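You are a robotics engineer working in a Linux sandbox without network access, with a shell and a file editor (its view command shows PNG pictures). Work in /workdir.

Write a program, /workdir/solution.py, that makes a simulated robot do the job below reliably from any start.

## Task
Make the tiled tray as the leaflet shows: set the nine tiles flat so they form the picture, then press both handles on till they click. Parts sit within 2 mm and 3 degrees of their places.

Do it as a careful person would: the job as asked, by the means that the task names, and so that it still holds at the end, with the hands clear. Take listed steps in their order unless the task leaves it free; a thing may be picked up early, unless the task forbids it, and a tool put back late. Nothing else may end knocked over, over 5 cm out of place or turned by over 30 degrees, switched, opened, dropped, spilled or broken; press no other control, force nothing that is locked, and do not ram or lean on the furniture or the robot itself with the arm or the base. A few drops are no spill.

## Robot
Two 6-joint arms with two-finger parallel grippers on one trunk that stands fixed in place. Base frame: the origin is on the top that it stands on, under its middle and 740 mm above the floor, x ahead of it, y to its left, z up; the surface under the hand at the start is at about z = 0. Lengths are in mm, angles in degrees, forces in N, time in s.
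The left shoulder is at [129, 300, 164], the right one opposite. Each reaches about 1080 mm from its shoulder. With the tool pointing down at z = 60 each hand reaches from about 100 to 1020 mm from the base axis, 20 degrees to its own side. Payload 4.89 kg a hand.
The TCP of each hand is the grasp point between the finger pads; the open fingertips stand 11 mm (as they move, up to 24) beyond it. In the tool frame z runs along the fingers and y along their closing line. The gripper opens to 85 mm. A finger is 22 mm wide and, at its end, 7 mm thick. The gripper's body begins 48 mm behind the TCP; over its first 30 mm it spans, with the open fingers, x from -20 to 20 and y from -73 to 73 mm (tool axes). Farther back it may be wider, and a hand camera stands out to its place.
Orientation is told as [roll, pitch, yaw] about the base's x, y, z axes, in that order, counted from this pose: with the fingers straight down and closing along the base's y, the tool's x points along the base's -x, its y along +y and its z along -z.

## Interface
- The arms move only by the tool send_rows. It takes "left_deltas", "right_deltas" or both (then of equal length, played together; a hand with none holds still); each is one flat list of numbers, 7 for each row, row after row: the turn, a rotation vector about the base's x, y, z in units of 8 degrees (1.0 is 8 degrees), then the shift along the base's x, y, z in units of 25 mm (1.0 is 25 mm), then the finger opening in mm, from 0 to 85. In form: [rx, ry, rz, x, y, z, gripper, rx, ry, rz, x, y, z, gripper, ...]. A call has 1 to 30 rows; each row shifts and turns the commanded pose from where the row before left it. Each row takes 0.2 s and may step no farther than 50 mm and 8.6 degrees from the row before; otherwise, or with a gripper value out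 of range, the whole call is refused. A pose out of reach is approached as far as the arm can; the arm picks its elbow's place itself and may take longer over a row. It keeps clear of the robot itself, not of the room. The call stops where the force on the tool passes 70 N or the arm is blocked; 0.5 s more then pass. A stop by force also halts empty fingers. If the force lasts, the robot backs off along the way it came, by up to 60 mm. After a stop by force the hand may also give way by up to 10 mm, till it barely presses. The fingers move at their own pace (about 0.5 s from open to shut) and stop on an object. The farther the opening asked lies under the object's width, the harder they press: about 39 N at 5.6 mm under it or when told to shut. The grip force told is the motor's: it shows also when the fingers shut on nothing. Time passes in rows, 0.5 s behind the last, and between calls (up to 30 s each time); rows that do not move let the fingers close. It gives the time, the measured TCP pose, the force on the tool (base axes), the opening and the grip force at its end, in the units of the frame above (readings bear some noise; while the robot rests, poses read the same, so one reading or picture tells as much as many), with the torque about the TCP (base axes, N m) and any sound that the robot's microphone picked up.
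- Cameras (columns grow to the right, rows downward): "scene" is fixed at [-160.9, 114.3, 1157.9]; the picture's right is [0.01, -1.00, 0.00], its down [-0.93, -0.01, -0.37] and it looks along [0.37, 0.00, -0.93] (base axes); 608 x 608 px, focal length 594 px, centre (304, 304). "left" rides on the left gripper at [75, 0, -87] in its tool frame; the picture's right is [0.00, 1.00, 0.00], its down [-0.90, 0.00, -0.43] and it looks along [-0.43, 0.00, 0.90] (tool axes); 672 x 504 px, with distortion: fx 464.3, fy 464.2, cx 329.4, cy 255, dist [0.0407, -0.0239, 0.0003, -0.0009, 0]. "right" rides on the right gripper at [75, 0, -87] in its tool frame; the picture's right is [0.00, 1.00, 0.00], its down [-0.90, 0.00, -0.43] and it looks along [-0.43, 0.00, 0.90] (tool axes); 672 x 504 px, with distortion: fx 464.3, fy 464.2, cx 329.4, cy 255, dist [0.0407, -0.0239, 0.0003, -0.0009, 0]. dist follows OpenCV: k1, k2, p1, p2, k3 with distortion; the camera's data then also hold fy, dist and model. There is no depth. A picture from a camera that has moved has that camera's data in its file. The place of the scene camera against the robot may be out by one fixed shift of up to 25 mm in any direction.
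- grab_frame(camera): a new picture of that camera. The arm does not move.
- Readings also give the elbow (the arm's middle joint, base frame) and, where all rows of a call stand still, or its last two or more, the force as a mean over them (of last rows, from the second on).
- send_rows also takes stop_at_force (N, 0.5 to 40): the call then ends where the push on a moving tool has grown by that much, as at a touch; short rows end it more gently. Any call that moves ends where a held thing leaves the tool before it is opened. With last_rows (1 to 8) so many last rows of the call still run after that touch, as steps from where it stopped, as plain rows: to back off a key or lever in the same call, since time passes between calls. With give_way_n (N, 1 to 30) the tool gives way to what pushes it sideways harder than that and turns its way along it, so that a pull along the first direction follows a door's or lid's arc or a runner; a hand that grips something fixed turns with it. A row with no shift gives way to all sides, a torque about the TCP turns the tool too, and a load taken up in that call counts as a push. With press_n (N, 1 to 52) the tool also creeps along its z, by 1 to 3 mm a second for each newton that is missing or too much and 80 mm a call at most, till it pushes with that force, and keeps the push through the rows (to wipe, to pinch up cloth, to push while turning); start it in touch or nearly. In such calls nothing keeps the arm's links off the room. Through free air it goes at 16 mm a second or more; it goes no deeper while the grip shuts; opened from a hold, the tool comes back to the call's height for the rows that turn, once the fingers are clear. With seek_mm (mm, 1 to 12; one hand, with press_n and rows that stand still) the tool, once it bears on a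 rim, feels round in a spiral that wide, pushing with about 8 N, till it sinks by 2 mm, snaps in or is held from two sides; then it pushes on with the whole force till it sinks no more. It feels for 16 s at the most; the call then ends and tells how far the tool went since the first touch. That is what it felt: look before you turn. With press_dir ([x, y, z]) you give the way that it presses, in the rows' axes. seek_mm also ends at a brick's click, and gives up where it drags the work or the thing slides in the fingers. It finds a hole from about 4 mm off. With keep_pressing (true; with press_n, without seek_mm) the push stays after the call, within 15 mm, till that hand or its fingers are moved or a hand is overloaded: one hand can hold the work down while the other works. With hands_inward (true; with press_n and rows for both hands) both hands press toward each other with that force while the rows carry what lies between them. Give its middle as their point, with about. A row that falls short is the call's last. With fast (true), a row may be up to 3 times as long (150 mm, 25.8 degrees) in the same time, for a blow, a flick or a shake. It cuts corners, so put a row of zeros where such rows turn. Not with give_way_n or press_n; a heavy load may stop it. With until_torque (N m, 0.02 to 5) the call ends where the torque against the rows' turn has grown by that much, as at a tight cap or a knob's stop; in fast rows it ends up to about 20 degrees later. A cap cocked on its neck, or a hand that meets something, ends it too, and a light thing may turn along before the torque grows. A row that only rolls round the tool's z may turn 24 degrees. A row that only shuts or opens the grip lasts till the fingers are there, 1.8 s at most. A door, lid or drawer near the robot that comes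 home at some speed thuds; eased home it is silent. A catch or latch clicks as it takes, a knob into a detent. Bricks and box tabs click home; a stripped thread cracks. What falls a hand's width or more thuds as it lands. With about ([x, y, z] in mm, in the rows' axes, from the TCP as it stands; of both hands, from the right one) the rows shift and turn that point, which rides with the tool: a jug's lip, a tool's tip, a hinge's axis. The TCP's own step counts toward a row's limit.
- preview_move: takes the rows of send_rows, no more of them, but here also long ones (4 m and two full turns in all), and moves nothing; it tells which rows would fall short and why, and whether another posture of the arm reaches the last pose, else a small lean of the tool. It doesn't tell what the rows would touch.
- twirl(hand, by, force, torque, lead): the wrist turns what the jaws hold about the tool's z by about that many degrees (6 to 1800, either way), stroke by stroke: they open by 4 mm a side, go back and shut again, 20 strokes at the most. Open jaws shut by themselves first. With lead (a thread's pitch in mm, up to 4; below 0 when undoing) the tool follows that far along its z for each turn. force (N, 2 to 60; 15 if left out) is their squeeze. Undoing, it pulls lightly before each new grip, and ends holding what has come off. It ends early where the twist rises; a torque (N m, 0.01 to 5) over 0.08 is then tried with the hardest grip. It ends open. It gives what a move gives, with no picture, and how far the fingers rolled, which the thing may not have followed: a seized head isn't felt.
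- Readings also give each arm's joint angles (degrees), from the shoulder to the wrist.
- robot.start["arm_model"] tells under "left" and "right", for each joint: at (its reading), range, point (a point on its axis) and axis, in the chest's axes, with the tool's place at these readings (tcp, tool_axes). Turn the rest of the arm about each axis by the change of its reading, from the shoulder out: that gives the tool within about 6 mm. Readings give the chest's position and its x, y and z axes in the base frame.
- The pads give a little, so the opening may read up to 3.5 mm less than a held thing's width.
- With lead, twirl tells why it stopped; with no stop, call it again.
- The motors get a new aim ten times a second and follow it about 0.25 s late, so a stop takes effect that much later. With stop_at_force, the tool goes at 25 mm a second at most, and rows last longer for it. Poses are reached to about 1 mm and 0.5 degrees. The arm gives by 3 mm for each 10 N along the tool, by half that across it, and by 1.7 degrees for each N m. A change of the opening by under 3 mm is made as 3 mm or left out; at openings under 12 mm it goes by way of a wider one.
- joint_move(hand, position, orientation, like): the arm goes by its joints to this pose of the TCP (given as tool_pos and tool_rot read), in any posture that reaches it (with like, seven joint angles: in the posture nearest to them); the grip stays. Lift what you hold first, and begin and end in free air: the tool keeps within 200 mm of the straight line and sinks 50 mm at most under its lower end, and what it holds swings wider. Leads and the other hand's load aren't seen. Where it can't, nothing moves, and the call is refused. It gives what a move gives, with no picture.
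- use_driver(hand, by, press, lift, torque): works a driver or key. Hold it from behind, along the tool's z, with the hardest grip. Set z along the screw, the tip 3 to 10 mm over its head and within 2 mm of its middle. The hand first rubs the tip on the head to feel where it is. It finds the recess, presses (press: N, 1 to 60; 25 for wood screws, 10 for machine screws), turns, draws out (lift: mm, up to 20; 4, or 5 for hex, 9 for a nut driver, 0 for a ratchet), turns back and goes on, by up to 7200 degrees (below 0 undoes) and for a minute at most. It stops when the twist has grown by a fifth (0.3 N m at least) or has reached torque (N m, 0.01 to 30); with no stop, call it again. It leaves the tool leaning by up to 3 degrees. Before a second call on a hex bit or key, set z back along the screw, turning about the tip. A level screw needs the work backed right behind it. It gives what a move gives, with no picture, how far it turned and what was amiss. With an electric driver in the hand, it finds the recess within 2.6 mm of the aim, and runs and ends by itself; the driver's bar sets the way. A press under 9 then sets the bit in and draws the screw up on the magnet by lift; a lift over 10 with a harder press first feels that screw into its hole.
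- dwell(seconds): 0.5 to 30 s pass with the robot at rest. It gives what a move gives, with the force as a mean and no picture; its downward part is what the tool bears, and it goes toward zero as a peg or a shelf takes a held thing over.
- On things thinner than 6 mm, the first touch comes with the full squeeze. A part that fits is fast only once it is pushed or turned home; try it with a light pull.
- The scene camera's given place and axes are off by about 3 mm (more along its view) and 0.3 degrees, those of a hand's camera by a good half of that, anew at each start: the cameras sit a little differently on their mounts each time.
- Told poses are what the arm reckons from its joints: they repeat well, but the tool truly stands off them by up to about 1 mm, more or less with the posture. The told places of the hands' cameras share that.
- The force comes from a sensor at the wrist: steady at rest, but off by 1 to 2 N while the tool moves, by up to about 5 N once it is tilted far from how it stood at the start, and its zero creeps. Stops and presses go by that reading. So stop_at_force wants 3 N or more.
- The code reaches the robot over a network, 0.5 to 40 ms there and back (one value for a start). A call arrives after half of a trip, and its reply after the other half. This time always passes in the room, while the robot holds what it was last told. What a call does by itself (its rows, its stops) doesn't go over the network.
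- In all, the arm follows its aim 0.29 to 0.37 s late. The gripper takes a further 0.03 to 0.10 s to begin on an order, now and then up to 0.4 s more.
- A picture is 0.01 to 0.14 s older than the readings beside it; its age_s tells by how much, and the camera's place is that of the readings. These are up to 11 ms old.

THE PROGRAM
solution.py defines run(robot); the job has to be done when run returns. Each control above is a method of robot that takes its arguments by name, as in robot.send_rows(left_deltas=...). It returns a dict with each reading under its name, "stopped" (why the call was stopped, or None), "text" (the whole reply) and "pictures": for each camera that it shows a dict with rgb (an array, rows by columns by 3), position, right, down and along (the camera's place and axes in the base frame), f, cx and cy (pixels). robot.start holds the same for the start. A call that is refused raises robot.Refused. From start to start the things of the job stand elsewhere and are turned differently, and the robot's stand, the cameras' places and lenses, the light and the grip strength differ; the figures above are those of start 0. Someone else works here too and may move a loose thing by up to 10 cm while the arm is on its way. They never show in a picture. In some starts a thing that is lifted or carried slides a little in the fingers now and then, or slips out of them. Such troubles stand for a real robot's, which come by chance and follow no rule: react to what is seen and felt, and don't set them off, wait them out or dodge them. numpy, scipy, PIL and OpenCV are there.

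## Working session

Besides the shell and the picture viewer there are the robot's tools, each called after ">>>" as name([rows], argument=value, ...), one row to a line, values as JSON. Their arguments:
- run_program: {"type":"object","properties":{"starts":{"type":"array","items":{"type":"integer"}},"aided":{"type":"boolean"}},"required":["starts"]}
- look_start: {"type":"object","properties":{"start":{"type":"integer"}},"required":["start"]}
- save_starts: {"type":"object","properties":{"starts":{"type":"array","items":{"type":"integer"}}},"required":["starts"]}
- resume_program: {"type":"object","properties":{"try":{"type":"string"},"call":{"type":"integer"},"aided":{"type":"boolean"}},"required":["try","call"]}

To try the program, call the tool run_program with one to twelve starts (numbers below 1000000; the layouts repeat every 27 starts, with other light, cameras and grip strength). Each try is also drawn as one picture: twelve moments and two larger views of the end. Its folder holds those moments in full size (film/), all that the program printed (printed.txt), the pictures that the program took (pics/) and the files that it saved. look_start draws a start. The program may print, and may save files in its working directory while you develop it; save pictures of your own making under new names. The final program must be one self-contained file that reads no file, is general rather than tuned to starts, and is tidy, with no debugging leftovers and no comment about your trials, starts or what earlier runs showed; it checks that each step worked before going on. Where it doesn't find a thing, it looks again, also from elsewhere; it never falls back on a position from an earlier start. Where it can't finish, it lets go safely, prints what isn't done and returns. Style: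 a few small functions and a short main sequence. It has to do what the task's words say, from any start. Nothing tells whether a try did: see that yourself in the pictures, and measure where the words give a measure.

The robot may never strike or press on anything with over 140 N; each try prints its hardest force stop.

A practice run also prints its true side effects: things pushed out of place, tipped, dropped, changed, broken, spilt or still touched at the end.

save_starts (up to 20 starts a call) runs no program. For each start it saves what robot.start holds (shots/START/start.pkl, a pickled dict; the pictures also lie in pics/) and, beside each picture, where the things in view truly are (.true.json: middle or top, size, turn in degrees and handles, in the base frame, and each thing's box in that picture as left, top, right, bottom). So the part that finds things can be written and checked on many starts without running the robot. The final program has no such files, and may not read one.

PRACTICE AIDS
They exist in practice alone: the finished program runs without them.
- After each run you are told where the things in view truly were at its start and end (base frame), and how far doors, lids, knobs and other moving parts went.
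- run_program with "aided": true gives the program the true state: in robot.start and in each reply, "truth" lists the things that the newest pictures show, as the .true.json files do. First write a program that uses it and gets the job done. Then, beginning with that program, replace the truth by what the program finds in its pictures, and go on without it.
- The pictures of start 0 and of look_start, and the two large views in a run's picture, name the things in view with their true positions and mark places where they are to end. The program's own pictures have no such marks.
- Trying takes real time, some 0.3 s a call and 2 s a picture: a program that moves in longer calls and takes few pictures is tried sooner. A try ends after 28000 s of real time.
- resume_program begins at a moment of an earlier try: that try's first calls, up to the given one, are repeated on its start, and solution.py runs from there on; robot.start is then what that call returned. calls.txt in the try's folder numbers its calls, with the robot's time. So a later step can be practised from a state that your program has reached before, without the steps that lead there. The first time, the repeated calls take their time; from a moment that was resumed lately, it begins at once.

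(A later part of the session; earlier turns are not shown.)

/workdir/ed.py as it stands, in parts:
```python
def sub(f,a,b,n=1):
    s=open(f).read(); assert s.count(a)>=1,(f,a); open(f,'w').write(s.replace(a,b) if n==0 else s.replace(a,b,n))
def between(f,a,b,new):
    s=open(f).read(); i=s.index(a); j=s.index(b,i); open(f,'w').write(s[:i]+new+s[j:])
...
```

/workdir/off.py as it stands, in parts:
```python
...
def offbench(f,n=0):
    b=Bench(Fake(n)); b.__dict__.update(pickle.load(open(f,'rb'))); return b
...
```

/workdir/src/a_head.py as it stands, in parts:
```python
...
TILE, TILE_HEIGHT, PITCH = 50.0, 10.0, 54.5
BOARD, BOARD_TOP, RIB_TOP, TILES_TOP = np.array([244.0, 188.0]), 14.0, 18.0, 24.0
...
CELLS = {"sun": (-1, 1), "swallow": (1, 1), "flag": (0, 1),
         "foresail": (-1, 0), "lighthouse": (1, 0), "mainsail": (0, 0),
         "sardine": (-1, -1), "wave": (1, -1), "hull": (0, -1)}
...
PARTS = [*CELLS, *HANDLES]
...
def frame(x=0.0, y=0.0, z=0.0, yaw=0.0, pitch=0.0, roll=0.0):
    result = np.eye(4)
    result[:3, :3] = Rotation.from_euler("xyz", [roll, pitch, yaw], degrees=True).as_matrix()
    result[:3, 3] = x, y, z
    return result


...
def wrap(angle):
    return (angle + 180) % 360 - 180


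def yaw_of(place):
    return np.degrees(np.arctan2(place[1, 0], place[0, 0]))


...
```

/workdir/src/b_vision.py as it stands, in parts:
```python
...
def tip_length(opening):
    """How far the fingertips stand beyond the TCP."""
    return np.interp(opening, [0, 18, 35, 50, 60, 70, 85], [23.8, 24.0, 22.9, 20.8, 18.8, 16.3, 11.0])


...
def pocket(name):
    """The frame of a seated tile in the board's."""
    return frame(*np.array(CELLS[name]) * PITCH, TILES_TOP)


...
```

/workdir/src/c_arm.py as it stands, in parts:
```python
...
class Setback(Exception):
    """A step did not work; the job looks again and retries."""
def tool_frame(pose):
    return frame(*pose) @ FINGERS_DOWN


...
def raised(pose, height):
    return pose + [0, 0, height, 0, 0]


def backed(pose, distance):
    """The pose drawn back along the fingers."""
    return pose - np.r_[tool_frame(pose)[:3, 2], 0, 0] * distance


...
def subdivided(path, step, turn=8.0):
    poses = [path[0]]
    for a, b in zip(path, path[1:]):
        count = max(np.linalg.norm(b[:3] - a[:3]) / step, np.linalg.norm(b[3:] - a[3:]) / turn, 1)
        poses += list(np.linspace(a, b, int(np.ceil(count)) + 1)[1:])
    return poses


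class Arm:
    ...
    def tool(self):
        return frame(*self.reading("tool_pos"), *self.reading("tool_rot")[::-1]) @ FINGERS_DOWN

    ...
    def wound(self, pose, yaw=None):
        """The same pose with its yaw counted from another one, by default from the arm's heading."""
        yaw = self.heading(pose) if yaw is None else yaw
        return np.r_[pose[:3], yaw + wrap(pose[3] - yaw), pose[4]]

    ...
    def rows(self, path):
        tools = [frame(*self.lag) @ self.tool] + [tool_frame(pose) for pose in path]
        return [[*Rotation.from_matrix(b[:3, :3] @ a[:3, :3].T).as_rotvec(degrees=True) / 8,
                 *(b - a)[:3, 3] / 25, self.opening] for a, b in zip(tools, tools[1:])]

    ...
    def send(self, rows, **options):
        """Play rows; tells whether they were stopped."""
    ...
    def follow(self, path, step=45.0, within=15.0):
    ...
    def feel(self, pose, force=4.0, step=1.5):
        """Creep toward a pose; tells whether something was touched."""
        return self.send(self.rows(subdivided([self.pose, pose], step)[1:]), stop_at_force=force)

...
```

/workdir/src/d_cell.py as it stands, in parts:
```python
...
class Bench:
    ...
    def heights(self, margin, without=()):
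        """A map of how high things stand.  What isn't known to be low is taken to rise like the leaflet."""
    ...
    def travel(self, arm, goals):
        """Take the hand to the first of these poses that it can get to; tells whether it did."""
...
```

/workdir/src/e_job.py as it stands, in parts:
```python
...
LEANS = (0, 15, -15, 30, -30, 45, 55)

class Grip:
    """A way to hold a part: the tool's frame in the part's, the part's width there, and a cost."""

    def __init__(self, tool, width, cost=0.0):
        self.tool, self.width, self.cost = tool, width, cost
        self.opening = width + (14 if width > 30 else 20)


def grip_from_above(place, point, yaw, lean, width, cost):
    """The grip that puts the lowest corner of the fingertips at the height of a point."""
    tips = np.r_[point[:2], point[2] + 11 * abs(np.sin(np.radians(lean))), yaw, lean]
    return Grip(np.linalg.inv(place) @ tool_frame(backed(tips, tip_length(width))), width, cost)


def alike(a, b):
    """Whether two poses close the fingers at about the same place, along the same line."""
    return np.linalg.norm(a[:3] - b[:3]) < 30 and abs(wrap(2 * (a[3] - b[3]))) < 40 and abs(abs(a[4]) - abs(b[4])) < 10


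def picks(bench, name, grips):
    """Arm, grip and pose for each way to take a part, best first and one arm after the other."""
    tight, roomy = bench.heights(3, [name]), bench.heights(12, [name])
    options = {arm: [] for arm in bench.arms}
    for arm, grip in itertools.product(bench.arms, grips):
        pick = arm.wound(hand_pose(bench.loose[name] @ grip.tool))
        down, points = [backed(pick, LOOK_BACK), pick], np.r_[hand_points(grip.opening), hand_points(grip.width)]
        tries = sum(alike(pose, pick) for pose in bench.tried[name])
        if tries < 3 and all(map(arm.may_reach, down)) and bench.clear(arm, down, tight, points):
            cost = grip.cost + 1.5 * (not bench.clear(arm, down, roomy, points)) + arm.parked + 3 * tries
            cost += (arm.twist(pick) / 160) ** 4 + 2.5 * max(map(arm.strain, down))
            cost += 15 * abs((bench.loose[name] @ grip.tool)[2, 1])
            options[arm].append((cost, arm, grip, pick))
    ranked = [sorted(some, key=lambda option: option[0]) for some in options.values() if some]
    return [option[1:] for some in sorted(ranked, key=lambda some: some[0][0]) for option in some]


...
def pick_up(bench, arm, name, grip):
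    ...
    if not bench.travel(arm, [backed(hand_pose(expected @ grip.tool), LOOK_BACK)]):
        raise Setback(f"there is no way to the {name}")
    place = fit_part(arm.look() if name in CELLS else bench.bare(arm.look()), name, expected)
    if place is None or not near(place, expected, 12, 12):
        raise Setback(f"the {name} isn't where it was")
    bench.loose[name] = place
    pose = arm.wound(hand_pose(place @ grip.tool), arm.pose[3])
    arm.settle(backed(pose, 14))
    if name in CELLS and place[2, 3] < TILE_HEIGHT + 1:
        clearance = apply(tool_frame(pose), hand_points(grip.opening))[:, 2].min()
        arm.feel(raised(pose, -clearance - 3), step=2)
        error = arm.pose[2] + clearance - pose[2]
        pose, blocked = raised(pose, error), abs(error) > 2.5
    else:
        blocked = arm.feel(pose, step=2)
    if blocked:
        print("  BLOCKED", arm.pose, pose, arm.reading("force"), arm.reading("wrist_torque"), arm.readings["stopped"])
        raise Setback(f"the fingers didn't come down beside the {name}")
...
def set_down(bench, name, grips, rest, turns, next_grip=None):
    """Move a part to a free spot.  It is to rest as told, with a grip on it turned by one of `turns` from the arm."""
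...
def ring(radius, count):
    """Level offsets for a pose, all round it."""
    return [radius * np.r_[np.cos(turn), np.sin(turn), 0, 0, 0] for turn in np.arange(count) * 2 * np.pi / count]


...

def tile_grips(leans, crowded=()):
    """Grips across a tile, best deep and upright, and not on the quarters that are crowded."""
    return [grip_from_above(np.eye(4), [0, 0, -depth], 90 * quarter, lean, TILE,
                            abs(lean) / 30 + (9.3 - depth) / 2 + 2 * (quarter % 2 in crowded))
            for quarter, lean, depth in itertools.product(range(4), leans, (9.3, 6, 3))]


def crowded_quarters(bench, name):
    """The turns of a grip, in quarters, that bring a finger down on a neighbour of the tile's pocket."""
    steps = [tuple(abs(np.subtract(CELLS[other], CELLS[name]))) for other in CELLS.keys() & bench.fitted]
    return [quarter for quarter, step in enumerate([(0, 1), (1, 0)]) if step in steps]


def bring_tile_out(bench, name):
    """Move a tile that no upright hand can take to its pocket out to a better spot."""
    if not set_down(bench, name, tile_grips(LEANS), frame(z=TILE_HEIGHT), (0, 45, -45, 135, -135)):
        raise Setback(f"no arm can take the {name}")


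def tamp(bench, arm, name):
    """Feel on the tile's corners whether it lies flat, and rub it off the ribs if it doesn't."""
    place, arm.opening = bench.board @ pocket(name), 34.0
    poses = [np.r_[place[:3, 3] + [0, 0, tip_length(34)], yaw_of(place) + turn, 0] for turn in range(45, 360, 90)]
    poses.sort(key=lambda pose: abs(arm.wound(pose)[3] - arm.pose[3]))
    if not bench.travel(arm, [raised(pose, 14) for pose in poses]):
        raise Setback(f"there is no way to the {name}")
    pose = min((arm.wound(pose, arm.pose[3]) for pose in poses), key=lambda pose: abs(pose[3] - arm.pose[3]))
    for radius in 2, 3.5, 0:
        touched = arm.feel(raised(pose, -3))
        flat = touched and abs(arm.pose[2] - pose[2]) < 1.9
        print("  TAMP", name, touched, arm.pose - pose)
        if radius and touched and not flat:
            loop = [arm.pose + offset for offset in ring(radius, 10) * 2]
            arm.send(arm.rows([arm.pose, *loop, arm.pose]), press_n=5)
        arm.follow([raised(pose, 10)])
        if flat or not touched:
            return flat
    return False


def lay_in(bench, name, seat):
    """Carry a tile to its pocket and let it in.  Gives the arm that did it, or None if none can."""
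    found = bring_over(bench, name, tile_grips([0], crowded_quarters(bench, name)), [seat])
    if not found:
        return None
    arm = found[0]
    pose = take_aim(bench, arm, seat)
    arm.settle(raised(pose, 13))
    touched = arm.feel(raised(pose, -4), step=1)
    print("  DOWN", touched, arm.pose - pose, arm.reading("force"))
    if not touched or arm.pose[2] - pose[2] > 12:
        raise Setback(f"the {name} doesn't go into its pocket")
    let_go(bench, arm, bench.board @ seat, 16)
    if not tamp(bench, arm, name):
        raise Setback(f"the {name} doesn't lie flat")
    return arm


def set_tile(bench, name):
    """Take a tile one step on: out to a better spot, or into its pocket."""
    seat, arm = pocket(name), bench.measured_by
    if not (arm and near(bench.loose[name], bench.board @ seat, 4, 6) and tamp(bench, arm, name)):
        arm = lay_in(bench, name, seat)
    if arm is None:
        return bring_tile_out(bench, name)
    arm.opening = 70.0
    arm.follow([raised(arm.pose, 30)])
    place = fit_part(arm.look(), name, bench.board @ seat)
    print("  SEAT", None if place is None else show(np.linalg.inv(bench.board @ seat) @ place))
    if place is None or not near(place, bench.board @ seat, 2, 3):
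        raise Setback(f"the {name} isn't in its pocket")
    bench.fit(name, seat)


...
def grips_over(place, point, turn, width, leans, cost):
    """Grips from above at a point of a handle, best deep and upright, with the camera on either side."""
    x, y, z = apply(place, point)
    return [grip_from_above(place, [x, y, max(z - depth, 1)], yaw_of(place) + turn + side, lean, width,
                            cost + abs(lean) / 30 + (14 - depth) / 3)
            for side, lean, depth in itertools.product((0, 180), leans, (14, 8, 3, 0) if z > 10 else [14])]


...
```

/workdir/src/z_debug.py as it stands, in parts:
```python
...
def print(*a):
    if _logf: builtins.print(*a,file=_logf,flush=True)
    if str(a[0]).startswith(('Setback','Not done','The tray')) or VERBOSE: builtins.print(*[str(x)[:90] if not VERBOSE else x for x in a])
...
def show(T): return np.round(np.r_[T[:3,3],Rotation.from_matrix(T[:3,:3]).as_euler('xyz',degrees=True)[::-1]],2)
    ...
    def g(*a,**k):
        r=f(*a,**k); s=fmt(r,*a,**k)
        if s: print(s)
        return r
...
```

```bash
cd /workdir && cat x7.py src/z_debug.py ed.py exp.sh build.sh log.sh sum.sh off.py dev.py; ls runs | tail -20; cat runs/035_start108/log.txt | cut -c1-200 | head -150
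```

```text
VERBOSE=False
ATTEMPTS=25
_rng=np.random.default_rng(SEED); _drops=[0]
_run=run
def run(robot):
    if 'arm_model' not in robot.start: robot.start['arm_model']={n:{'point':[[60,s*420,0]]} for n,s in (('left',1),('right',-1))}
    _run(robot)
_survey=Bench.survey
def _s(b):
    first=b.board is None and not b.fitted
    _survey(b)
    if first:
        for n in CELLS:
            if n in b.loose and near(b.loose[n],b.board@pocket(n),12,10): del b.loose[n]; b.fitted[n]=pocket(n)
        print('assumed fitted',list(b.fitted))
Bench.survey=_s
_aim2=take_aim
def take_aim(bench,arm,seat):
    if arm.load.name in CELLS and _drops[0]<DROPS and _rng.random()<.75:
        _drops[0]+=1
        x,y,z,yaw=_rng.uniform([-100,-90,42,-45],[100,90,52,45])
        if _rng.random()<.5: x,y,yaw=seat[0,3]+_rng.normal()*12,seat[1,3]+_rng.normal()*12,_rng.normal()*8; z=49
        goal=bench.board@frame(x,y,z,yaw_of(seat)+yaw)
        bench.travel(arm,[hand_pose(goal@arm.load.held)])
        print('Setback: DROP',_drops[0],arm.load.name,show(np.linalg.inv(bench.board)@arm.carried)[:4],'look',_count['look'])
        t=arm.opening; arm.opening=70.; arm.send([[0,0,0,0,0,0,70.]]*3); arm.grip(t)
        raise Setback('slipped out')
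    return _aim2(bench,arm,seat)
_advance=advance
def advance(bench,name):
    if bench.board is None and not bench.fitted: return bench.survey()
    return _advance(bench,name)
_adv2=advance; _t0=[None]
def advance(bench,name):
    t=max(a.readings['t'] for a in bench.arms)
    if _t0[0] is None: _t0[0]=t
    if t-_t0[0]>1300: raise SystemExit('time limit')
    if name in HANDLES: raise SystemExit('tiles done')
    return _adv2(bench,name)

ATTEMPTS=40


# ======== DEBUG
import time, pickle, os
np.set_printoptions(precision=2,suppress=True,linewidth=200)
KEYS={'stopped', 'text', 't', 'left_tool_pos', 'left_tool_rot', 'left_force', 'left_wrist_torque', 'left_finger_gap', 'left_grip_force', 'left_joint angles', 'left_elbow', 'right_tool_pos', 'right_tool_rot', 'right_force', 'right_wrist_torque', 'right_finger_gap', 'right_grip_force', 'right_joint angles', 'right_elbow', 'chest position', 'chest axes', 'pictures'}
import builtins
_logf=open('log.txt','w') if os.path.basename(os.getcwd())!='workdir' else None
def print(*a):
    if _logf: builtins.print(*a,file=_logf,flush=True)
    if str(a[0]).startswith(('Setback','Not done','The tray')) or VERBOSE: builtins.print(*[str(x)[:90] if not VERBOSE else x for x in a])
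VERBOSE=False
def show(T): return np.round(np.r_[T[:3,3],Rotation.from_matrix(T[:3,:3]).as_euler('xyz',degrees=True)[::-1]],2)
def report(bench):
    print('survey: looks',_count['look'],'board',None if bench.board is None else show(bench.board),'missing',bench.missing())
    for n,p in bench.loose.items(): print('  ',n,show(p))
    cv2.imwrite('map%03d.png'%_count['look'],np.uint8(np.dstack([np.clip(bench.heights(3)*3,0,255),bench.table*120,bench.table*0])).transpose(1,0,2)[::-1,::-1])
_count={'prev':0,'look':0}
def _wrap(owner,name,fmt):
    f=getattr(owner,name) if owner else globals()[name]
    def g(*a,**k):
        r=f(*a,**k); s=fmt(r,*a,**k)
        if s: print(s)
        return r
    if owner: setattr(owner,name,g)
    else: globals()[name]=g
def _prev(r,arm,path): _count['prev']+=1
_wrap(Arm,'can_follow',_prev)
_look=Arm.look
def _dlook(arm):
    _count['look']+=1
    v=_look(arm)
    pickle.dump(dict(n=_count['look'],arm=arm.name,tool=arm.tool,gap=arm.gap,mounting=arm.mounting,load=tuple(arm.load) if arm.load else None),open('look%03d.pkl'%_count['look'],'wb'))
    return v
Arm.look=_dlook
_wrap(Bench,'survey',lambda r,b: report(b))
_wrap(None,'plan',lambda r,b,name,*a,**k: f"plan {name}: "+('none' if not r else f"{r[0].name} pick {hand_pose(b.loose[name]@r[1].tool)} put {hand_pose(r[2]@r[1].tool)}")+f" previews {_count['prev']} looks {_count['look']} t {max(x.readings['t'] for x in b.arms)} cpu {time.process_time():.0f}")
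_wrap(Bench,'calibrate',lambda r,b,arm: f"calibrated {arm.name} {show(np.linalg.inv(MOUNTING)@arm.mounting)} board {show(b.board)}")
_wrap(Bench,'measure_board',lambda r,b,arm,*a: f"  board by {arm.name} {show(b.board)} look {_count['look']}")
_wrap(None,'pick_up',lambda r,b,arm,name,grip: f"  picked {name} gap {arm.gap} dz {(arm.load.held-grip.tool)[:3,3]}")
def _fp(r,view,name,place):
    s=(fit_handle(view,r if r is not None else place,FLAT,(0.5,)) if name in HANDLES else fit_tile(view,name,r if r is not None else place,FLAT))[1]
    return f"    fit {name} look {_count['look']} {None if r is None else show(np.linalg.inv(place)@r)} {s:.2f}"
_wrap(None,'fit_part',_fp)
_aim=take_aim
def take_aim(bench,arm,seat):
    b=bench.board; r=_aim(bench,arm,seat); print('  aim board',show(np.linalg.inv(b)@bench.board)[[0,1,3]],'held',show(arm.load.held)); return r
_wrap(None,'find_handles',lambda r,*a: r and f"    handles look {_count['look']} {[(show(p),round(s,2)) for p,s in r]}")
def _send(r,arm,*a,**k):
    x=[l for l in arm.readings['text'].splitlines() if not l.startswith(('left','right','chest','t:','stops so far')) and 'changed by as much as was asked' not in l]
    if x: return f"   !! t {arm.readings['t']} {arm.name} {arm.pose} gap {arm.gap} {x}"
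_wrap(Arm,'send',_send)
_plan=plan
def plan(bench,*a):
    pickle.dump({k:(dict(v) if k=='tried' else v) for k,v in bench.__dict__.items() if k not in ('arms','measured_by')},open('bench%03d.pkl'%_count['look'],'wb'))
    return _plan(bench,*a)
def sub(f,a,b,n=1):
    s=open(f).read(); assert s.count(a)>=1,(f,a); open(f,'w').write(s.replace(a,b) if n==0 else s.replace(a,b,n))
def between(f,a,b,new):
    s=open(f).read(); i=s.index(a); j=s.index(b,i); open(f,'w').write(s[:i]+new+s[j:])
A,B,C,D,J,Z=['/workdir/src/'+f+'.py' for f in ('a_head','b_vision','c_arm','d_cell','e_job','z_debug')]
cd /workdir; sh build.sh; cat >> solution.py <<'F'

VERBOSE=True
def resume_arm(robot,name):
    st=dict(robot.start); 
    if 'arm_model' not in st: st['arm_model']={n:{'point':[[60,s*420,0]]} for n,s in (('left',1),('right',-1))}
    return Arm(robot,name,st)
def say(arm,tag=''): print(tag,'t',arm.readings['t'],arm.pose,'gap',arm.gap,'F',arm.reading('force'),'T',arm.reading('wrist_torque'))
F
cat $1 >> solution.py
cd /workdir
cat src/a_head.py src/b_vision.py src/c_arm.py src/d_cell.py src/e_job.py > solution.py
if [ "$1" != final ]; then cat src/z_debug.py >> solution.py; fi
python3 -c "exec(open('solution.py').read())"
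for d in runs/$1_start*; do echo "=== $d"; grep -E "Setback|INHAND|!!|TAMP|  DOWN|PEG|PRESS|TOP|^plan|Not done|made|Error|survey" $d/log.txt | cut -c1-${2:-200}; done
for d in runs/$1_start*; do echo "== $d $(grep -oE ' t [0-9.]+' $d/log.txt | tail -1)"; grep -E "Setback|!!|: none|PEG 11|Not done|made" $d/log.txt | grep -v "'heard: snap'\]" | grep -v "fell short: stopped in row" | cut -c1-${2:-150} | uniq | head -24; done
exec(open('/workdir/dev.py').read())
for f in 'c_arm','d_cell','e_job': exec(open(f'/workdir/src/{f}.py').read())
class Fake:
    def __init__(s,n=0): s.start=pickle.load(open(f'/workdir/shots/{n}/start.pkl','rb'))
def offbench(f,n=0):
    b=Bench(Fake(n)); b.__dict__.update(pickle.load(open(f,'rb'))); return b
def mapimg(b,h):
    return np.uint8(np.dstack([np.clip(h,0,255),b.green*120,b.bare*60]))
def savemap(im,out='pics/a.png'): cv2.imwrite(out,cv2.resize(np.ascontiguousarray(im.transpose(1,0,2)[::-1,::-1]),None,fx=2,fy=2,interpolation=cv2.INTER_NEAREST))
import json,pickle,glob,os,time,sys
exec(open('/workdir/src/a_head.py').read()); exec(open('/workdir/src/b_vision.py').read())
CAM=np.eye(4); CAM[:3,:3]=np.array([[0,1,0],[-.9028,0,-.4301],[-.4301,0,.9028]]).T; CAM[:3,3]=[75,0,-87]
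def mkview(p,opening=85,mount=np.eye(4)):
    T=np.eye(4); T[:3,:3]=np.array([p['right'],p['down'],p['along']]).T; T[:3,3]=p['position']
    return View(p,T@np.linalg.inv(CAM),opening,CAM@mount)
def pk(f): return list(pickle.load(open(f,'rb'))['pictures'].values())[0]
def png(f):
    p=json.load(open(f[:-4]+'.json')); p['rgb']=cv2.imread(f)[...,::-1]; return p
def show(T): return np.round(np.r_[T[:3,3],Rotation.from_matrix(T[:3,:3]).as_euler('xyz',degrees=True)[::-1]],2)
np.set_printoptions(precision=2,suppress=True,linewidth=160)
LAY=pickle.load(open('/workdir/layouts.pkl','rb'))
def looks(run):
    fs=sorted(f for f in glob.glob(run+'/pics/*.png') if not os.path.basename(f).startswith('000'))
    fs.sort(key=lambda f:int(os.path.basename(f).split('_')[0]))
    ms=[pickle.load(open(f,'rb')) for f in sorted(glob.glob(run+'/look*.pkl'))]
    return {m['n']:(f,m) for f,m in zip(fs,ms)}
def lview(L,n,mount=None):
    f,m=L[n]
    return View(png(f),m['tool'],m['gap'],mount if mount is not None else m['mounting'] if m['mounting'] is not None else MOUNTING)
def sheet(L,ns,cols=3,scale=1,mask=False,out='pics/a.png'):
    ims=[]
    for n in ns:
        im=cv2.imread(L[n][0])
        if mask:
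            v=lview(L,n); e=cv2.Canny(np.uint8(v.open*255),50,100)>0; im[e]=(0,0,255)
        im=cv2.resize(im,None,fx=scale,fy=scale,interpolation=cv2.INTER_AREA)
        cv2.putText(im,str(n),(5,20),0,.7,(255,255,255),2); ims.append(im)
    while len(ims)%cols: ims.append(ims[0]*0)
    cv2.imwrite(out,np.vstack([np.hstack(ims[i:i+cols]) for i in range(0,len(ims),cols)]))
029_start19
029_start20
029_start21
029_start22
029_start24
030_start100
030_start101
030_start102
030_start103
030_start104
030_start105
030_start106
030_start107
030_start108
030_start24
031_start108
032_start108
033_start108
034_start108
035_start108
    handles look 2 [(array([ 150.55, -328.57,    9.91,   88.84,    0.  ,   94.  ]), 0.91)]
    handles look 4 [(array([ 153.31, -326.95,    9.91,   88.93,    0.  ,   94.  ]), 0.89)]
    handles look 6 [(array([313.05, 323.38,   9.91,  23.78,  -0.  ,  94.  ]), 0.88)]
    handles look 7 [(array([313.73, 322.43,   9.91,  23.82,   0.  ,  94.  ]), 0.94)]
    handles look 8 [(array([313.23, 322.14,   9.91,  23.76,   0.  ,  94.  ]), 0.91)]
survey: looks 8 board [ 337.  -27.    0. -180.    0.    0.] missing []
   hull [ 263.13 -479.99   10.    -85.75    0.      0.  ]
   sun [389.08 -74.71  10.   178.91   0.     0.  ]
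   sardine [ 278.39 -190.18   10.     95.37    0.      0.  ]
   swallow [277.66 -73.48  10.   178.89   0.     0.  ]
   flag [334.68 -81.03  10.   178.95   0.     0.  ]
   first handle [ 150.55 -328.57    9.91   88.84    0.     94.  ]
   foresail [390.62 -26.41  10.   178.91   0.     0.  ]
   wave [266.69 440.62  10.   -18.59   0.     0.  ]
   second handle [313.73 322.43   9.91  23.82   0.    94.  ]
   mainsail [147.54 168.82  10.     2.48   0.     0.  ]
   lighthouse [157.57  70.24  10.   -75.3    0.     0.  ]
assumed fitted ['sun', 'swallow', 'flag', 'foresail']
calibrated left [ 0.11  0.08 -2.64  0.07 -0.18  0.03] board [336.69 -23.12   0.   178.76   0.     0.  ]
  board by left [336.52 -23.21   0.   178.7    0.     0.  ] look 15
    fit sun look 15 [-0.36 -0.29  0.    0.    0.    0.  ] 0.96
    fit swallow look 15 [-0.38  0.46  0.   -0.05  0.    0.  ] 0.96
    fit flag look 15 [-0.6  -0.4   0.    0.01  0.    0.  ] 0.97
    fit foresail look 15 [ 0.46  0.4   0.   -0.04  0.    0.  ] 0.96
plan lighthouse: left pick [157.57  70.24  21.5   14.7    0.  ] put [282.03 -21.97  35.5  -91.3    0.  ] previews 19 looks 15 t 373.8 cpu 47
    fit lighthouse look 16 [ 0.14  0.22  0.   -0.17  0.    0.  ] 0.97
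  picked lighthouse gap 49.9 dz [-0.   -0.39  0.3 ]
Setback: DROP 1 lighthouse [30.08 -3.12 48.5  -6.7 ] look 16
Setback: slipped out
survey: looks 17 board [336.52 -23.21   0.   178.7    0.     0.  ] missing []
   hull [ 263.13 -479.99   10.    -85.75    0.      0.  ]
   sardine [ 278.39 -190.18   10.     95.37    0.      0.  ]
   first handle [ 150.55 -328.57    9.91   88.84    0.     94.  ]
   wave [266.69 440.62  10.   -18.59   0.     0.  ]
   second handle [313.73 322.43   9.91  23.82   0.    94.  ]
   mainsail [147.54 168.82  10.     2.48   0.     0.  ]
   lighthouse [306.57 -19.64  28.97 171.12  -0.58  -0.03]
  board by left [336.36 -23.54   0.   178.8    0.     0.  ] look 18
    fit sun look 18 [-0.31 -0.33  0.   -0.01  0.    0.  ] 0.96
    fit swallow look 18 [-0.36  0.42  0.   -0.05  0.    0.  ] 0.96
    fit flag look 18 [-0.56 -0.44  0.   -0.    0.    0.  ] 0.97
    fit foresail look 18 [0.5  0.37 0.   0.04 0.   0.  ] 0.96
plan lighthouse: left pick [306.72 -19.67  43.77 -98.88   0.03] put [281.87 -22.4   38.8  -91.2    0.  ] previews 26 looks 18 t 404.0 cpu 49
    fit lighthouse look 19 [ 0.23 -0.32 -0.   -0.    0.   -0.  ] 0.98
  picked lighthouse gap 49.9 dz [ 0.    0.45 -0.36]
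   !! t 419.2 left [358.4 -26.7  60.8 -83.1   0.3] gap 41.9 ['stopped in row 4 (left hand): the held thing left the tool; the commanded pose is now the measured one']
Setback: the left arm fell short: stopped in row 4 (left hand): the held thing left the tool; the commanded pose is now the measured one
survey: looks 20 board [336.36 -23.54   0.   178.8    0.     0.  ] missing []
   hull [ 263.13 -479.99   10.    -85.75    0.      0.  ]
   sardine [ 275.92 -188.54   10.     95.48    0.      0.  ]
   first handle [ 150.55 -328.57    9.91   88.84    0.     94.  ]
   wave [266.69 440.62  10.   -18.59   0.     0.  ]
   second handle [313.73 322.43   9.91  23.82   0.    94.  ]
   mainsail [147.54 168.82  10.     2.48   0.     0.  ]
   lighthouse [ 320.75  -23.34   27.2  -179.34   -4.72   -1.36]
  board by left [336.42 -23.52   0.   178.79   0.     0.  ] look 21
    fit sun look 21 [-0.31 -0.32  0.    0.01  0.    0.  ] 0.96
    fit swallow look 21 [-0.39  0.44  0.   -0.05  0.    0.  ] 0.96
    fit flag look 21 [-0.58 -0.43  0.   -0.01  0.    0.  ] 0.96
    fit foresail look 21 [ 0.5   0.41  0.   -0.06  0.    0.  ] 0.96
plan lighthouse: left pick [322.22 -23.75  44.94 -89.34   1.36] put [281.94 -22.37  41.8  -91.21   0.  ] previews 33 looks 21 t 429.0 cpu 52
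    fit lighthouse look 22 [-0.08  0.11  0.01  0.33 -0.01  0.03] 0.96
   !! t 438.9 left [322.4  -24.3   46.6  -88.91   1.2 ] gap 42.2 ['stopped in row 3 (left hand): the held thing left the tool; the commanded pose is now the measured one']
Setback: the fingers didn't close on the lighthouse
survey: looks 23 board [336.42 -23.52   0.   178.79   0.     0.  ] missing []
   hull [ 263.13 -479.99   10.    -85.75    0.      0.  ]
   sardine [ 275.92 -188.54   10.     95.48    0.      0.  ]
   first handle [ 150.55 -328.57    9.91   88.84    0.     94.  ]
   wave [266.69 440.62  10.   -18.59   0.     0.  ]
   second handle [313.73 322.43   9.91  23.82   0.    94.  ]
   mainsail [147.54 168.82  10.     2.48   0.     0.  ]
   lighthouse [ 328.71  -24.11   26.5  -179.01   -5.37    0.84]
  board by left [336.65 -23.17   0.   178.7    0.     0.  ] look 24
    fit sun look 24 [-0.23 -0.35  0.   -0.    0.    0.  ] 0.96
    fit swallow look 24 [-0.36  0.4   0.   -0.03  0.    0.  ] 0.96
    fit flag look 24 [-0.52 -0.45  0.   -0.03  0.    0.  ] 0.97
    fit foresail look 24 [ 0.57  0.42  0.   -0.01  0.    0.  ] 0.96
plan lighthouse: none previews 36 looks 24 t 450.0 cpu 55
plan lighthouse: none previews 36 looks 24 t 450.0 cpu 56
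Setback: no arm can take the lighthouse
survey: looks 25 board [336.65 -23.17   0.   178.7    0.     0.  ] missing []
   hull [ 263.13 -479.99   10.    -85.75    0.      0.  ]
   sardine [ 275.92 -188.54   10.     95.48    0.      0.  ]
   first handle [ 150.55 -328.57    9.91   88.84    0.     94.  ]
   wave [266.69 440.62  10.   -18.59   0.     0.  ]
   second handle [313.73 322.43   9.91  23.82   0.    94.  ]
   mainsail [147.54 168.82  10.     2.48   0.     0.  ]
   lighthouse [ 328.97  -23.95   26.74 -178.95   -5.36    0.89]
  board by left [336.59 -23.49   0.   178.76   0.     0.  ] look 26
    fit sun look 26 [-0.27 -0.37  0.    0.01  0.    0.  ] 0.96
    fit swallow look 26 [-0.35  0.39  0.   -0.05  0.    0.  ] 0.96
    fit flag look 26 [-0.54 -0.47  0.   -0.02  0.    0.  ] 0.97
    fit foresail look 26 [0.55 0.36 0.   0.05 0.   0.  ] 0.96
plan lighthouse: none previews 38 looks 26 t 456.7 cpu 59
plan lighthouse: none previews 38 looks 26 t 456.7 cpu 60
Setback: no arm can take the lighthouse
survey: looks 27 board [336.59 -23.49   0.   178.76   0.     0.  ] missing []
   hull [ 263.13 -479.99   10.    -85.75    0.      0.  ]
   sardine [ 275.92 -188.54   10.     95.48    0.      0.  ]
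   first handle [ 150.55 -328.57    9.91   88.84    0.     94.  ]
   wave [266.69 440.62  10.   -18.59   0.     0.  ]
   second handle [313.73 322.43   9.91  23.82   0.    94.  ]
   mainsail [147.54 168.82  10.     2.48   0.     0.  ]
   lighthouse [ 328.75  -23.9    26.76 -178.91   -5.09    0.93]
  board by left [336.53 -23.57   0.   178.76   0.     0.  ] look 28
    fit sun look 28 [-0.29 -0.34  0.    0.01  0.    0.  ] 0.96
    fit swallow look 28 [-0.38  0.42  0.   -0.05  0.    0.  ] 0.96
    fit flag look 28 [-0.57 -0.44  0.   -0.04  0.    0.  ] 0.97
    fit foresail look 28 [ 0.52  0.41  0.   -0.    0.    0.  ] 0.96
plan mainsail: none previews 40 looks 28 t 463.4 cpu 63
plan mainsail: left pick [147.77 163.45  23.64 -87.52  15.  ] put [133.38 115.81  23.64 -51.09  15.  ] previews 42 looks 28 t 463.4 cpu 64
    fit mainsail look 29 [-0.76 -0.53  0.   -0.16  0.    0.  ] 0.98
  picked mainsail gap 49.9 dz [-0.   -0.17 -0.24]
plan mainsail: none previews 44 looks 29 t 485.9 cpu 65
plan mainsail: left pick [133.38 115.81  23.64 -51.09  15.  ] put [133.38 115.81  23.64 -51.09  15.  ] previews 46 looks 29 t 485.9 cpu 66
    fit mainsail look 30 [ 0.14 -0.4   0.   -0.4   0.    0.  ] 0.98
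  picked mainsail gap 49.9 dz [ 0.    0.86 -0.04]
plan mainsail: none previews 48 looks 30 t 504.9 cpu 66
plan mainsail: left pick [130.   120.    21.5  -51.09   0.  ] put [130.   120.    21.5  -51.09   0.  ] previews 50 looks 30 t 504.9 cpu 67
    fit mainsail look 31 [-0.11  0.56  0.   -0.5   0.    0.  ] 0.98
  picked mainsail gap 49.9 dz [0.   0.19 0.5 ]
plan mainsail: none previews 52 looks 31 t 524.2 cpu 68
plan mainsail: left pick [ 130.    120.     21.5  -141.09    0.  ] put [130.   120.    21.5  -51.09   0.  ] previews 54 looks 31 t 524.2 cpu 69
    fit mainsail look 32 [-0.63 -0.05  0.   -0.06  0.    0.  ] 0.98
  picked mainsail gap 49.9 dz [-0.08  0.    0.  ]
plan mainsail: none previews 56 looks 32 t 547.3 cpu 70
plan mainsail: left pick [136.53 111.91  24.21 -51.09  30.  ] put [136.53 111.91  24.21 -51.09  30.  ] previews 58 looks 32 t 547.3 cpu 71
    fit mainsail look 33 [-0.32  0.13  0.   -0.14  0.    0.  ] 0.99
  picked mainsail gap 49.9 dz [-0.6   0.   -0.21]
plan sardine: left pick [ 275.92 -188.54   21.5     5.48    0.  ] put [392.19  29.74  35.5   88.76   0.  ] previews 62 looks 33 t 566.5 cpu 71
    fit sardine look 34 [ 0.56 -1.42  0.    0.04  0.    0.  ] 0.97
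  picked sardine gap 49.9 dz [0.   0.09 0.1 ]
  INHAND [(array([-0.12,  0.3 ,  0.96, -0.41, -0.27, -0.2 ]), 0.939)]
  aim board [ 0.18 -0.65 -0.02] held [  0.2    0.6   11.6   90.27  -0.   180.  ]
  DOWN True [ 0.16  0.01  3.5   0.19 -0.2 ] [ 0.3 -0.2  2.6]
  TAMP sardine True [0.75 0.02 0.04 0.16 0.2 ]
    fit sardine look 36 [-0.12  0.22  0.    0.11  0.    0.  ] 0.97
  SEAT [-0.12  0.22  0.    0.11  0.    0.  ]
plan wave: right pick [266.69 440.62  21.5   71.41   0.  ] put [283.07  32.77  35.5  -91.26   0.  ] previews 68 looks 36 t 609.4 cpu 73
calibrated right [ 0.65  1.67 -3.07 -0.37  0.26  0.28] board [336.58 -23.86   0.   179.25   0.     0.  ]
  board by right [336.56 -23.88   0.   179.27   0.     0.  ] look 43
Setback: there is no way to the wave
survey: looks 44 board [336.56 -23.88   0.   179.27   0.     0.  ] missing []
   hull [ 263.13 -479.99   10.    -85.75    0.      0.  ]
   first handle [ 150.55 -328.57    9.91   88.84    0.     94.  ]
   second handle [313.73 322.43   9.91  23.82   0.    94.  ]
   lighthouse [ 328.75  -23.9    26.76 -178.91   -5.09    0.93]
   mainsail [130.   120.    10.   128.91   0.     0.  ]
   wave [266.89 439.02  10.   -18.59   0.     0.  ]
  board by left [336.75 -23.79   0.   178.74   0.     0.  ] look 45
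```

```bash
cd /workdir && cp -r src src_bak_035 && cat > /tmp/e.py <<'EOF'
exec(open('/workdir/ed.py').read())
between(J,'class Grip:','def alike(','''class Grip:
    """A way to hold a part: the tool's frame in the part's, the part's width there, and a cost."""

    def __init__(self, tool, width, cost, play=20):
        self.tool, self.width, self.cost, self.opening = tool, width, cost, width + play


def from_above(point, yaw, lean, width):
    """The tool's frame that puts the lowest corner of the shut fingertips at the height of a point."""
    tips = np.r_[point[:2], point[2] + 11 * abs(np.sin(np.radians(lean))), yaw, lean]
    return tool_frame(backed(tips, tip_length(width)))


def propped(name, place):
    """Whether a part is a tile that doesn't lie flat on the table."""
    return name in CELLS and place[2, 3] > TILE_HEIGHT + 1


''')
sub(J,'''    tight, roomy = bench.heights(3, [name]), bench.heights(12, [name])
''','''    tight, roomy = bench.heights(3, [name]) - 2.5 * propped(name, bench.loose[name]), bench.heights(12, [name])
''')
sub(J,'''    if name in CELLS and place[2, 3] < TILE_HEIGHT + 1:
''','''    if name in CELLS and not propped(name, place):
''')
between(J,'def tile_grips(','def crowded_quarters','''def tile_grips(name, place, leans, crowded=()):
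    """Grips across a tile, best deep, central and upright, and not on the quarters that are crowded."""
    variants = [(9.3, 0, 14), (6, 0, 14)]
    if propped(name, place):
        variants = itertools.product((9.3, 7, 5, 3.3), (0, 13, -13), (14, 5))
    grips = []
    for quarter, lean, (depth, aside, play) in itertools.product(range(4), leans, variants):
        turned = frame(yaw=90 * quarter)
        lower_edge = TILE / 2 * abs((place @ turned)[2, 1])
        cost = abs(lean) / 30 + (9.3 - depth) / 2 + abs(aside) / 26 + (play < 10) + 2 * (quarter % 2 in crowded)
        grips.append(Grip(turned @ from_above([aside, 0, -lower_edge - depth], 0, lean, TILE), TILE, cost, play))
    return grips


''')
sub(J,'''    if not set_down(bench, name, tile_grips(LEANS), frame(z=TILE_HEIGHT), (0, 45, -45, 135, -135)):
''','''    grips = tile_grips(name, bench.loose[name], LEANS)
    if not set_down(bench, name, grips, frame(z=TILE_HEIGHT), (0, 45, -45, 135, -135)):
''')
sub(J,'''tile_grips([0], crowded_quarters(bench, name)), [seat])''','''tile_grips(name, bench.loose[name], [0], crowded_quarters(bench, name)), [seat])''')
between(J,'def tamp(','def lay_in','''def tamp(bench, arm, name):
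    """Feel on the tile's corners whether it lies flat in its pocket, and rub it in if it doesn't."""
    place, seat, arm.opening = bench.loose[name], bench.board @ pocket(name), 34.0
    astray = np.r_[(place - seat)[:2, 3], 0, wrap(yaw_of(place) - yaw_of(seat)), 0]
    poses = [np.r_[seat[:3, 3] + [0, 0, tip_length(34)], yaw_of(seat) + turn, 0] for turn in range(45, 360, 90)]
    poses.sort(key=lambda pose: abs(arm.wound(pose)[3] - arm.pose[3]))
    above = 14 + 2 * max(place[2, 3] - TILES_TOP, 0)
    if not bench.travel(arm, [raised(pose + astray, above) for pose in poses]):
        raise Setback(f"there is no way to the {name}")
    pose = min((arm.wound(pose, arm.pose[3]) for pose in poses), key=lambda pose: abs(pose[3] - arm.pose[3]))
    for radius, offset in (2, astray), (3.5, 0), (0, 0):
        touched = arm.feel(raised(pose + offset, -3))
        flat = touched and abs(arm.pose[2] - pose[2]) < 1.9
        print("  TAMP", name, touched, arm.pose - pose)
        if radius and touched and not flat:
            centre = arm.pose - offset
            loop = [centre + step for step in ring(radius, 10) * 2]
            arm.send(arm.rows(subdivided([arm.pose, centre], 2, 2) + loop + [centre]), press_n=5)
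        arm.follow([raised(pose, above - 4)])
        if flat or not touched:
            return flat
    return False


''')
sub(J,'bench.board @ seat, 4, 6) and tamp','bench.board @ seat, 13, 13) and tamp')
sub(J,'''    return [grip_from_above(place, [x, y, max(z - depth, 1)], yaw_of(place) + turn + side, lean, width,
                            cost + abs(lean) / 30 + (14 - depth) / 3)
''','''    return [Grip(np.linalg.inv(place) @ from_above([x, y, max(z - depth, 1)], yaw_of(place) + turn + side, lean, width),
                 width, cost + abs(lean) / 30 + (14 - depth) / 3)
''')
EOF
python3 /tmp/e.py && sh build.sh && cat > /tmp/t.py <<'EOF'
exec(open('/workdir/off.py').read())
import glob
for f in sorted(glob.glob('runs/035_start108/bench*.pkl')):
    b=offbench(f,0)
    for name,p in b.loose.items():
        if propped(name,p):
            t=time.time(); ps=picks(b,name,tile_grips(name,p,[0]))
            print(f[-7:],name,show(np.linalg.inv(b.board)@p),len(ps),[ (a.name,np.round(g.tool[:3,3],1).tolist(),round(yaw_of(g.tool)),g.opening) for a,g,_ in ps[:1]],round(time.time()-t,1))
EOF
python3 /tmp/t.py 2>&1 | awk 'NR<8 || /hull/' | cut -c1-200 | head -30
```

```text
018.pkl lighthouse [29.86 -3.28 28.97 -7.68 -0.58 -0.03] 120 [('right', [0.0, 0.0, 13.5], 90, 64.0)] 1.2
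021.pkl lighthouse [15.67  0.15 27.2   1.87 -4.72 -1.36] 48 [('left', [0.0, 0.0, 13.7], -90, 64.0)] 1.0
024.pkl lighthouse [ 7.92  1.11 26.5   2.29 -5.37  0.84] 0 [] 0.9
026.pkl lighthouse [ 7.61  0.63 26.74  2.29 -5.36  0.89] 0 [] 0.9
028.pkl lighthouse [ 7.77  0.5  26.76  2.33 -5.09  0.93] 0 [] 0.9
029.pkl lighthouse [ 7.77  0.5  26.76  2.33 -5.09  0.93] 0 [] 0.9
030.pkl lighthouse [ 7.77  0.5  26.76  2.33 -5.09  0.93] 0 [] 0.9
060.pkl hull [-16.07 -52.49  34.29   6.48  11.35   2.07] 48 [('right', [-13.0, 0.0, 10.6], 0, 64.0)] 1.0
063.pkl hull [ -9.97 -51.97  31.11   7.75   8.66   4.3 ] 0 [] 1.1
066.pkl hull [ -2.82 -53.56  31.66   7.6    7.87   6.24] 0 [] 0.9
069.pkl hull [ -1.99 -52.06  29.22   5.29   3.71   5.37] 0 [] 0.6
071.pkl hull [ -2.12 -52.01  29.28   5.65   4.1    6.38] 0 [] 0.6
073.pkl hull [ -1.96 -52.02  29.39   5.48   4.12   6.52] 0 [] 0.6
075.pkl hull [ -1.93 -52.22  29.6    5.62   4.29   6.6 ] 0 [] 0.6
077.pkl hull [ -1.97 -52.    29.56   5.58   4.04   6.56] 0 [] 0.6
079.pkl hull [ -1.9  -52.15  29.57   5.5    3.97   6.53] 0 [] 0.6
080.pkl hull [ -1.9  -52.15  29.57   5.5    3.97   6.53] 0 [] 0.6
081.pkl hull [ -1.9  -52.15  29.57   5.5    3.97   6.53] 0 [] 0.6
082.pkl hull [ -1.9  -52.15  29.57   5.5    3.97   6.53] 0 [] 0.6
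083.pkl hull [ -1.9  -52.15  29.57   5.5    3.97   6.53] 0 [] 0.6
```

```bash
cd /workdir && cat > /tmp/e.py <<'EOF'
exec(open('/workdir/ed.py').read())
sub(J,'''    tight, roomy = bench.heights(3, [name]) - 2.5 * propped(name, bench.loose[name]), bench.heights(12, [name])
    options = {arm: [] for arm in bench.arms}
''','''    tight = bench.heights(0, [name]) - 2.5 if propped(name, bench.loose[name]) else bench.heights(3, [name])
    roomy, options = bench.heights(12, [name]), {arm: [] for arm in bench.arms}
''')
EOF
python3 /tmp/e.py && sh build.sh && python3 /tmp/t.py 2>&1 | awk 'NR<4 || /06[0-9].pkl hull/' | cut -c1-200 | head -30
cat >> x7.py <<'EOF'
_adv3=advance; _fails=[0,0]
def advance(bench,name):
    key=(_drops[0],len(bench.fitted))
    _fails[:]=[key,_fails[1]+1 if key==_fails[0] else 0]
    if _fails[1]>6: raise SystemExit('stuck')
    return _adv3(bench,name)
def next_part(bench,attempts): return next(n for n in PARTS if n not in bench.fitted)
EOF
(echo "SEED=3; DROPS=12"; cat x7.py) > /tmp/x.py; sh exp.sh /tmp/x.py
```

```text
018.pkl lighthouse [29.86 -3.28 28.97 -7.68 -0.58 -0.03] 132 [('right', [0.0, 0.0, 13.5], 90, 64.0)] 1.1
021.pkl lighthouse [15.67  0.15 27.2   1.87 -4.72 -1.36] 48 [('left', [0.0, 0.0, 13.7], -90, 64.0)] 0.9
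024.pkl lighthouse [ 7.92  1.11 26.5   2.29 -5.37  0.84] 20 [('left', [0.0, 0.0, 13.5], -90, 55.0)] 0.8
060.pkl hull [-16.07 -52.49  34.29   6.48  11.35   2.07] 48 [('right', [-13.0, 0.0, 10.6], 0, 64.0)] 1.0
063.pkl hull [ -9.97 -51.97  31.11   7.75   8.66   4.3 ] 0 [] 0.8
066.pkl hull [ -2.82 -53.56  31.66   7.6    7.87   6.24] 4 [('left', [0.0, 13.0, 14.1], -90, 55.0)] 0.8
069.pkl hull [ -1.99 -52.06  29.22   5.29   3.71   5.37] 0 [] 0.5
```

>>> resume_program(try="030_start108", call=147)

```text
start 108: the program crashed; ended at 953 s after 477 calls; force stops 0; side effects: none; picture: runs/036_start108/film.png
truly, at the start (base frame, mm): oak board middle [337.0, -23.0, 12.0], turned 179.0 degrees; sun tile middle [260.0, -336.0, 5.0], turned -121.0 degrees; flag tile middle [441.0, 246.0, 5.0], turned 43.0 degrees; swallow tile middle [313.0, 134.0, 5.0], turned 76.0 degrees; foresail tile middle [122.0, -108.0, 5.0], turned 29.0 degrees; mainsail tile middle [147.0, 169.0, 5.0], turned 3.0 degrees; lighthouse tile middle [157.0, 70.0, 5.0], turned -75.0 degrees; sardine tile middle [277.0, -188.0, 5.0], turned 95.0 degrees; hull tile middle [264.0, -478.0, 5.0], turned -86.0 degrees; tray handle middle [322.0, 303.0, 8.0], turned -66.0 degrees; tray handle middle [172.0, -326.0, 8.0], turned -1.0 degrees; grout box middle [692.0, 457.0, 85.0], turned -86.0 degrees; leaflet middle [605.0, -83.0, 133.0], turned -81.0 degrees
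truly, at the end (base frame, mm): oak board middle [337.0, -23.0, 12.0], turned 179.0 degrees; sun tile middle [390.0, -78.0, 19.0], turned 179.0 degrees; flag tile middle [336.0, -77.0, 19.0], turned 179.0 degrees; swallow tile middle [282.0, -77.0, 19.0], turned 179.0 degrees; foresail tile middle [390.0, -25.0, 19.0], turned 179.0 degrees; mainsail tile middle [336.0, -23.0, 19.0], turned 179.0 degrees; lighthouse tile middle [282.0, -22.0, 19.0], turned 179.0 degrees; sardine tile middle [392.0, 30.0, 19.0], turned 179.0 degrees; hull tile middle [338.0, 31.0, 19.0], turned 179.0 degrees; wave tile middle [284.0, 32.0, 19.0], turned 179.0 degrees; tray handle middle [322.0, 303.0, 8.0], turned -66.0 degrees; tray handle middle [172.0, -326.0, 8.0], turned -1.0 degrees; leaflet middle [605.0, -83.0, 133.0], turned -81.0 degrees
Setback: DROP 1 lighthouse [30.33 -2.98 49.3  -6.89] look 16
Setback: slipped out
Setback: DROP 2 lighthouse [-21.73   3.16  46.32   7.66] look 19
Setback: slipped out
Setback: the left arm fell short: stopped in row 5 (left hand): the held thing left the tool; the c
Setback: DROP 3 mainsail [ 0.16 -0.29 47.4  -0.19] look 35
Setback: slipped out
Setback: DROP 4 sardine [-37.28  70.79  48.    -2.42] look 39
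Setback: slipped out
Setback: DROP 5 sardine [ 41.16 -22.11  42.93  14.62] look 42
Setback: slipped out
Setback: DROP 6 sardine [-74.23 -51.16  48.68   5.49] look 45
Setback: slipped out
Setback: DROP 7 wave [ 67.51 -57.38  48.4   -7.55] look 51
Setback: slipped out
Setback: DROP 8 hull [ 74.36 -39.94  47.5   -8.86] look 56
Setback: slipped out
Setback: DROP 9 hull [-63.89  43.89  49.33   6.01] look 59
Setback: slipped out
Setback: the left arm fell short: stopped in row 10 (left hand): the held thing left the tool; the 
Setback: the left arm fell short: stopped in row 5 (left hand): the held thing left the tool; the c
tiles done
```

```bash
cd /workdir && grep -E "Setback|TAMP|^plan|DOWN|SEAT" runs/036_start108/log.txt | cut -c1-140 | head -70; (echo "SEED=11; DROPS=16"; cat x7.py) > /tmp/x.py; sh exp.sh /tmp/x.py
```

```text
plan lighthouse: left pick [157.83  70.77  21.5   14.67   0.  ] put [282.09 -22.54  35.5  -91.01   0.  ] previews 19 looks 15 t 376.0 cpu 47
Setback: DROP 1 lighthouse [30.33 -2.98 49.3  -6.89] look 16
Setback: slipped out
plan lighthouse: left pick [306.41 -20.35  42.86 -97.84   0.36] put [282.15 -22.07  37.33 -91.06   0.  ] previews 26 looks 18 t 406.3 cpu 51
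Setback: DROP 2 lighthouse [-21.73   3.16  46.32   7.66] look 19
Setback: slipped out
plan lighthouse: left pick [348.5  -27.06  48.31   7.58  13.92] put [269.37 -21.92  37.04  -1.06   0.  ] previews 33 looks 21 t 434.5 cpu 56
Setback: the left arm fell short: stopped in row 5 (left hand): the held thing left the tool; the commanded pose is now the measured one
plan lighthouse: left pick [295.68 -23.99  42.   -88.14  -0.97] put [282.04 -22.34  37.55 -91.     0.  ] previews 39 looks 24 t 458.9 cpu 61
  DOWN True [-0.25 -0.1   2.15  0.14  0.1 ] [-0.2 -0.8  1. ]
  TAMP lighthouse True [-0.23 -0.08  0.14  0.23 -0.1 ]
  SEAT [ 0.34 -0.41  0.    0.27  0.    0.  ]
plan mainsail: right pick [147.81 169.27  21.5   92.43   0.  ] put [336.42 -23.39  35.5  -91.13   0.  ] previews 45 looks 27 t 501.5 cpu 63
Setback: DROP 3 mainsail [ 0.16 -0.29 47.4  -0.19] look 35
Setback: slipped out
  TAMP mainsail True [ 0.91  0.    0.44 -0.22  0.1 ]
  SEAT [-0.67 -0.55  0.   -0.06  0.    0.  ]
plan sardine: right pick [ 276.22 -188.87   21.5     5.64    0.  ] put [391.91  29.77  35.5   88.92   0.  ] previews 59 looks 38 t 576.0 cpu
Setback: DROP 4 sardine [-37.28  70.79  48.    -2.42] look 39
Setback: slipped out
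plan sardine: right pick [372.93 -93.02  47.96  86.65  -0.09] put [391.98  29.71  37.23  88.88   0.  ] previews 66 looks 41 t 604.1 cpu 73
Setback: DROP 5 sardine [ 41.16 -22.11  42.93  14.62] look 42
Setback: slipped out
plan sardine: right pick [300.85  11.17  45.37 102.17   9.93] put [392.31  29.54  36.69  88.91   0.  ] previews 73 looks 44 t 632.4 cpu 77
Setback: DROP 6 sardine [-74.23 -51.16  48.68   5.49] look 45
Setback: slipped out
plan sardine: right pick [412.91  39.82  41.36  92.02   2.09] put [392.54  42.38  38.76  88.95   0.  ] previews 80 looks 47 t 661.1 cpu 80
  DOWN True [-0.25  0.28  1.22 -0.03 -0.1 ] [-0.3 -0.5  1. ]
  TAMP sardine True [ 0.3   0.24  0.54 -0.05  0.  ]
  SEAT [ 0.96 -0.26  0.    0.26  0.    0.  ]
plan wave: right pick [266.81 439.89  21.5   71.38   0.  ] put [283.32  31.67  35.5  -91.05   0.  ] previews 85 looks 50 t 691.2 cpu 82
Setback: DROP 7 wave [ 67.51 -57.38  48.4   -7.55] look 51
Setback: slipped out
  TAMP wave True [-11.82   3.34   4.44  -7.36   0.1 ]
  TAMP wave True [-0.02  0.34  0.54  0.15  0.2 ]
  SEAT [-1.15  0.51  0.   -0.14  0.    0.  ]
plan hull: none previews 91 looks 54 t 743.6 cpu 85
plan hull: right pick [ 273.12 -479.18   24.21    4.25   30.  ] put [ 320.24 -238.2    24.21    9.95   30.  ] previews 93 looks 54 t 743.6 c
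plan hull: right pick [ 310.   -240.     21.5     9.95    0.  ] put [337.51  30.87  35.5  -91.04   0.  ] previews 97 looks 55 t 765.5 cpu 86
Setback: DROP 8 hull [ 74.36 -39.94  47.5   -8.86] look 56
Setback: slipped out
plan hull: right pick [264.19  15.66  51.57 -11.53 -17.21] put [350.51  30.66  38.73  -1.11   0.  ] previews 104 looks 58 t 795.8 cpu 90
Setback: DROP 9 hull [-63.89  43.89  49.33   6.01] look 59
Setback: slipped out
plan hull: none previews 116 looks 67 t 868.8 cpu 100
plan hull: left pick [396.74 -89.31  46.92 -90.24   9.1 ] put [357.35 173.92  29.47 -19.31  15.  ] previews 118 looks 67 t 868.8 cpu 107
Setback: the left arm fell short: stopped in row 10 (left hand): the held thing left the tool; the commanded pose is now the measured one
plan hull: left pick [380.31 104.09  23.99 -62.83 -15.08] put [337.63  44.28  31.54 -91.01   0.  ] previews 124 looks 70 t 898.8 cpu 111
Setback: the left arm fell short: stopped in row 5 (left hand): the held thing left the tool; the commanded pose is now the measured one
plan hull: left pick [266.44  36.02  49.31   9.74  -6.6 ] put [337.75  31.26  37.12  -1.04   0.  ] previews 131 looks 73 t 923.6 cpu 115
  DOWN True [ 0.41  0.18  7.97 -0.07 -0.1 ] [ 0.  -0.3  1.9]
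  TAMP hull True [-0.06  0.09  0.14 -0.14  0.4 ]
  SEAT [-0.51  0.1   0.   -0.08  0.    0.  ]
```

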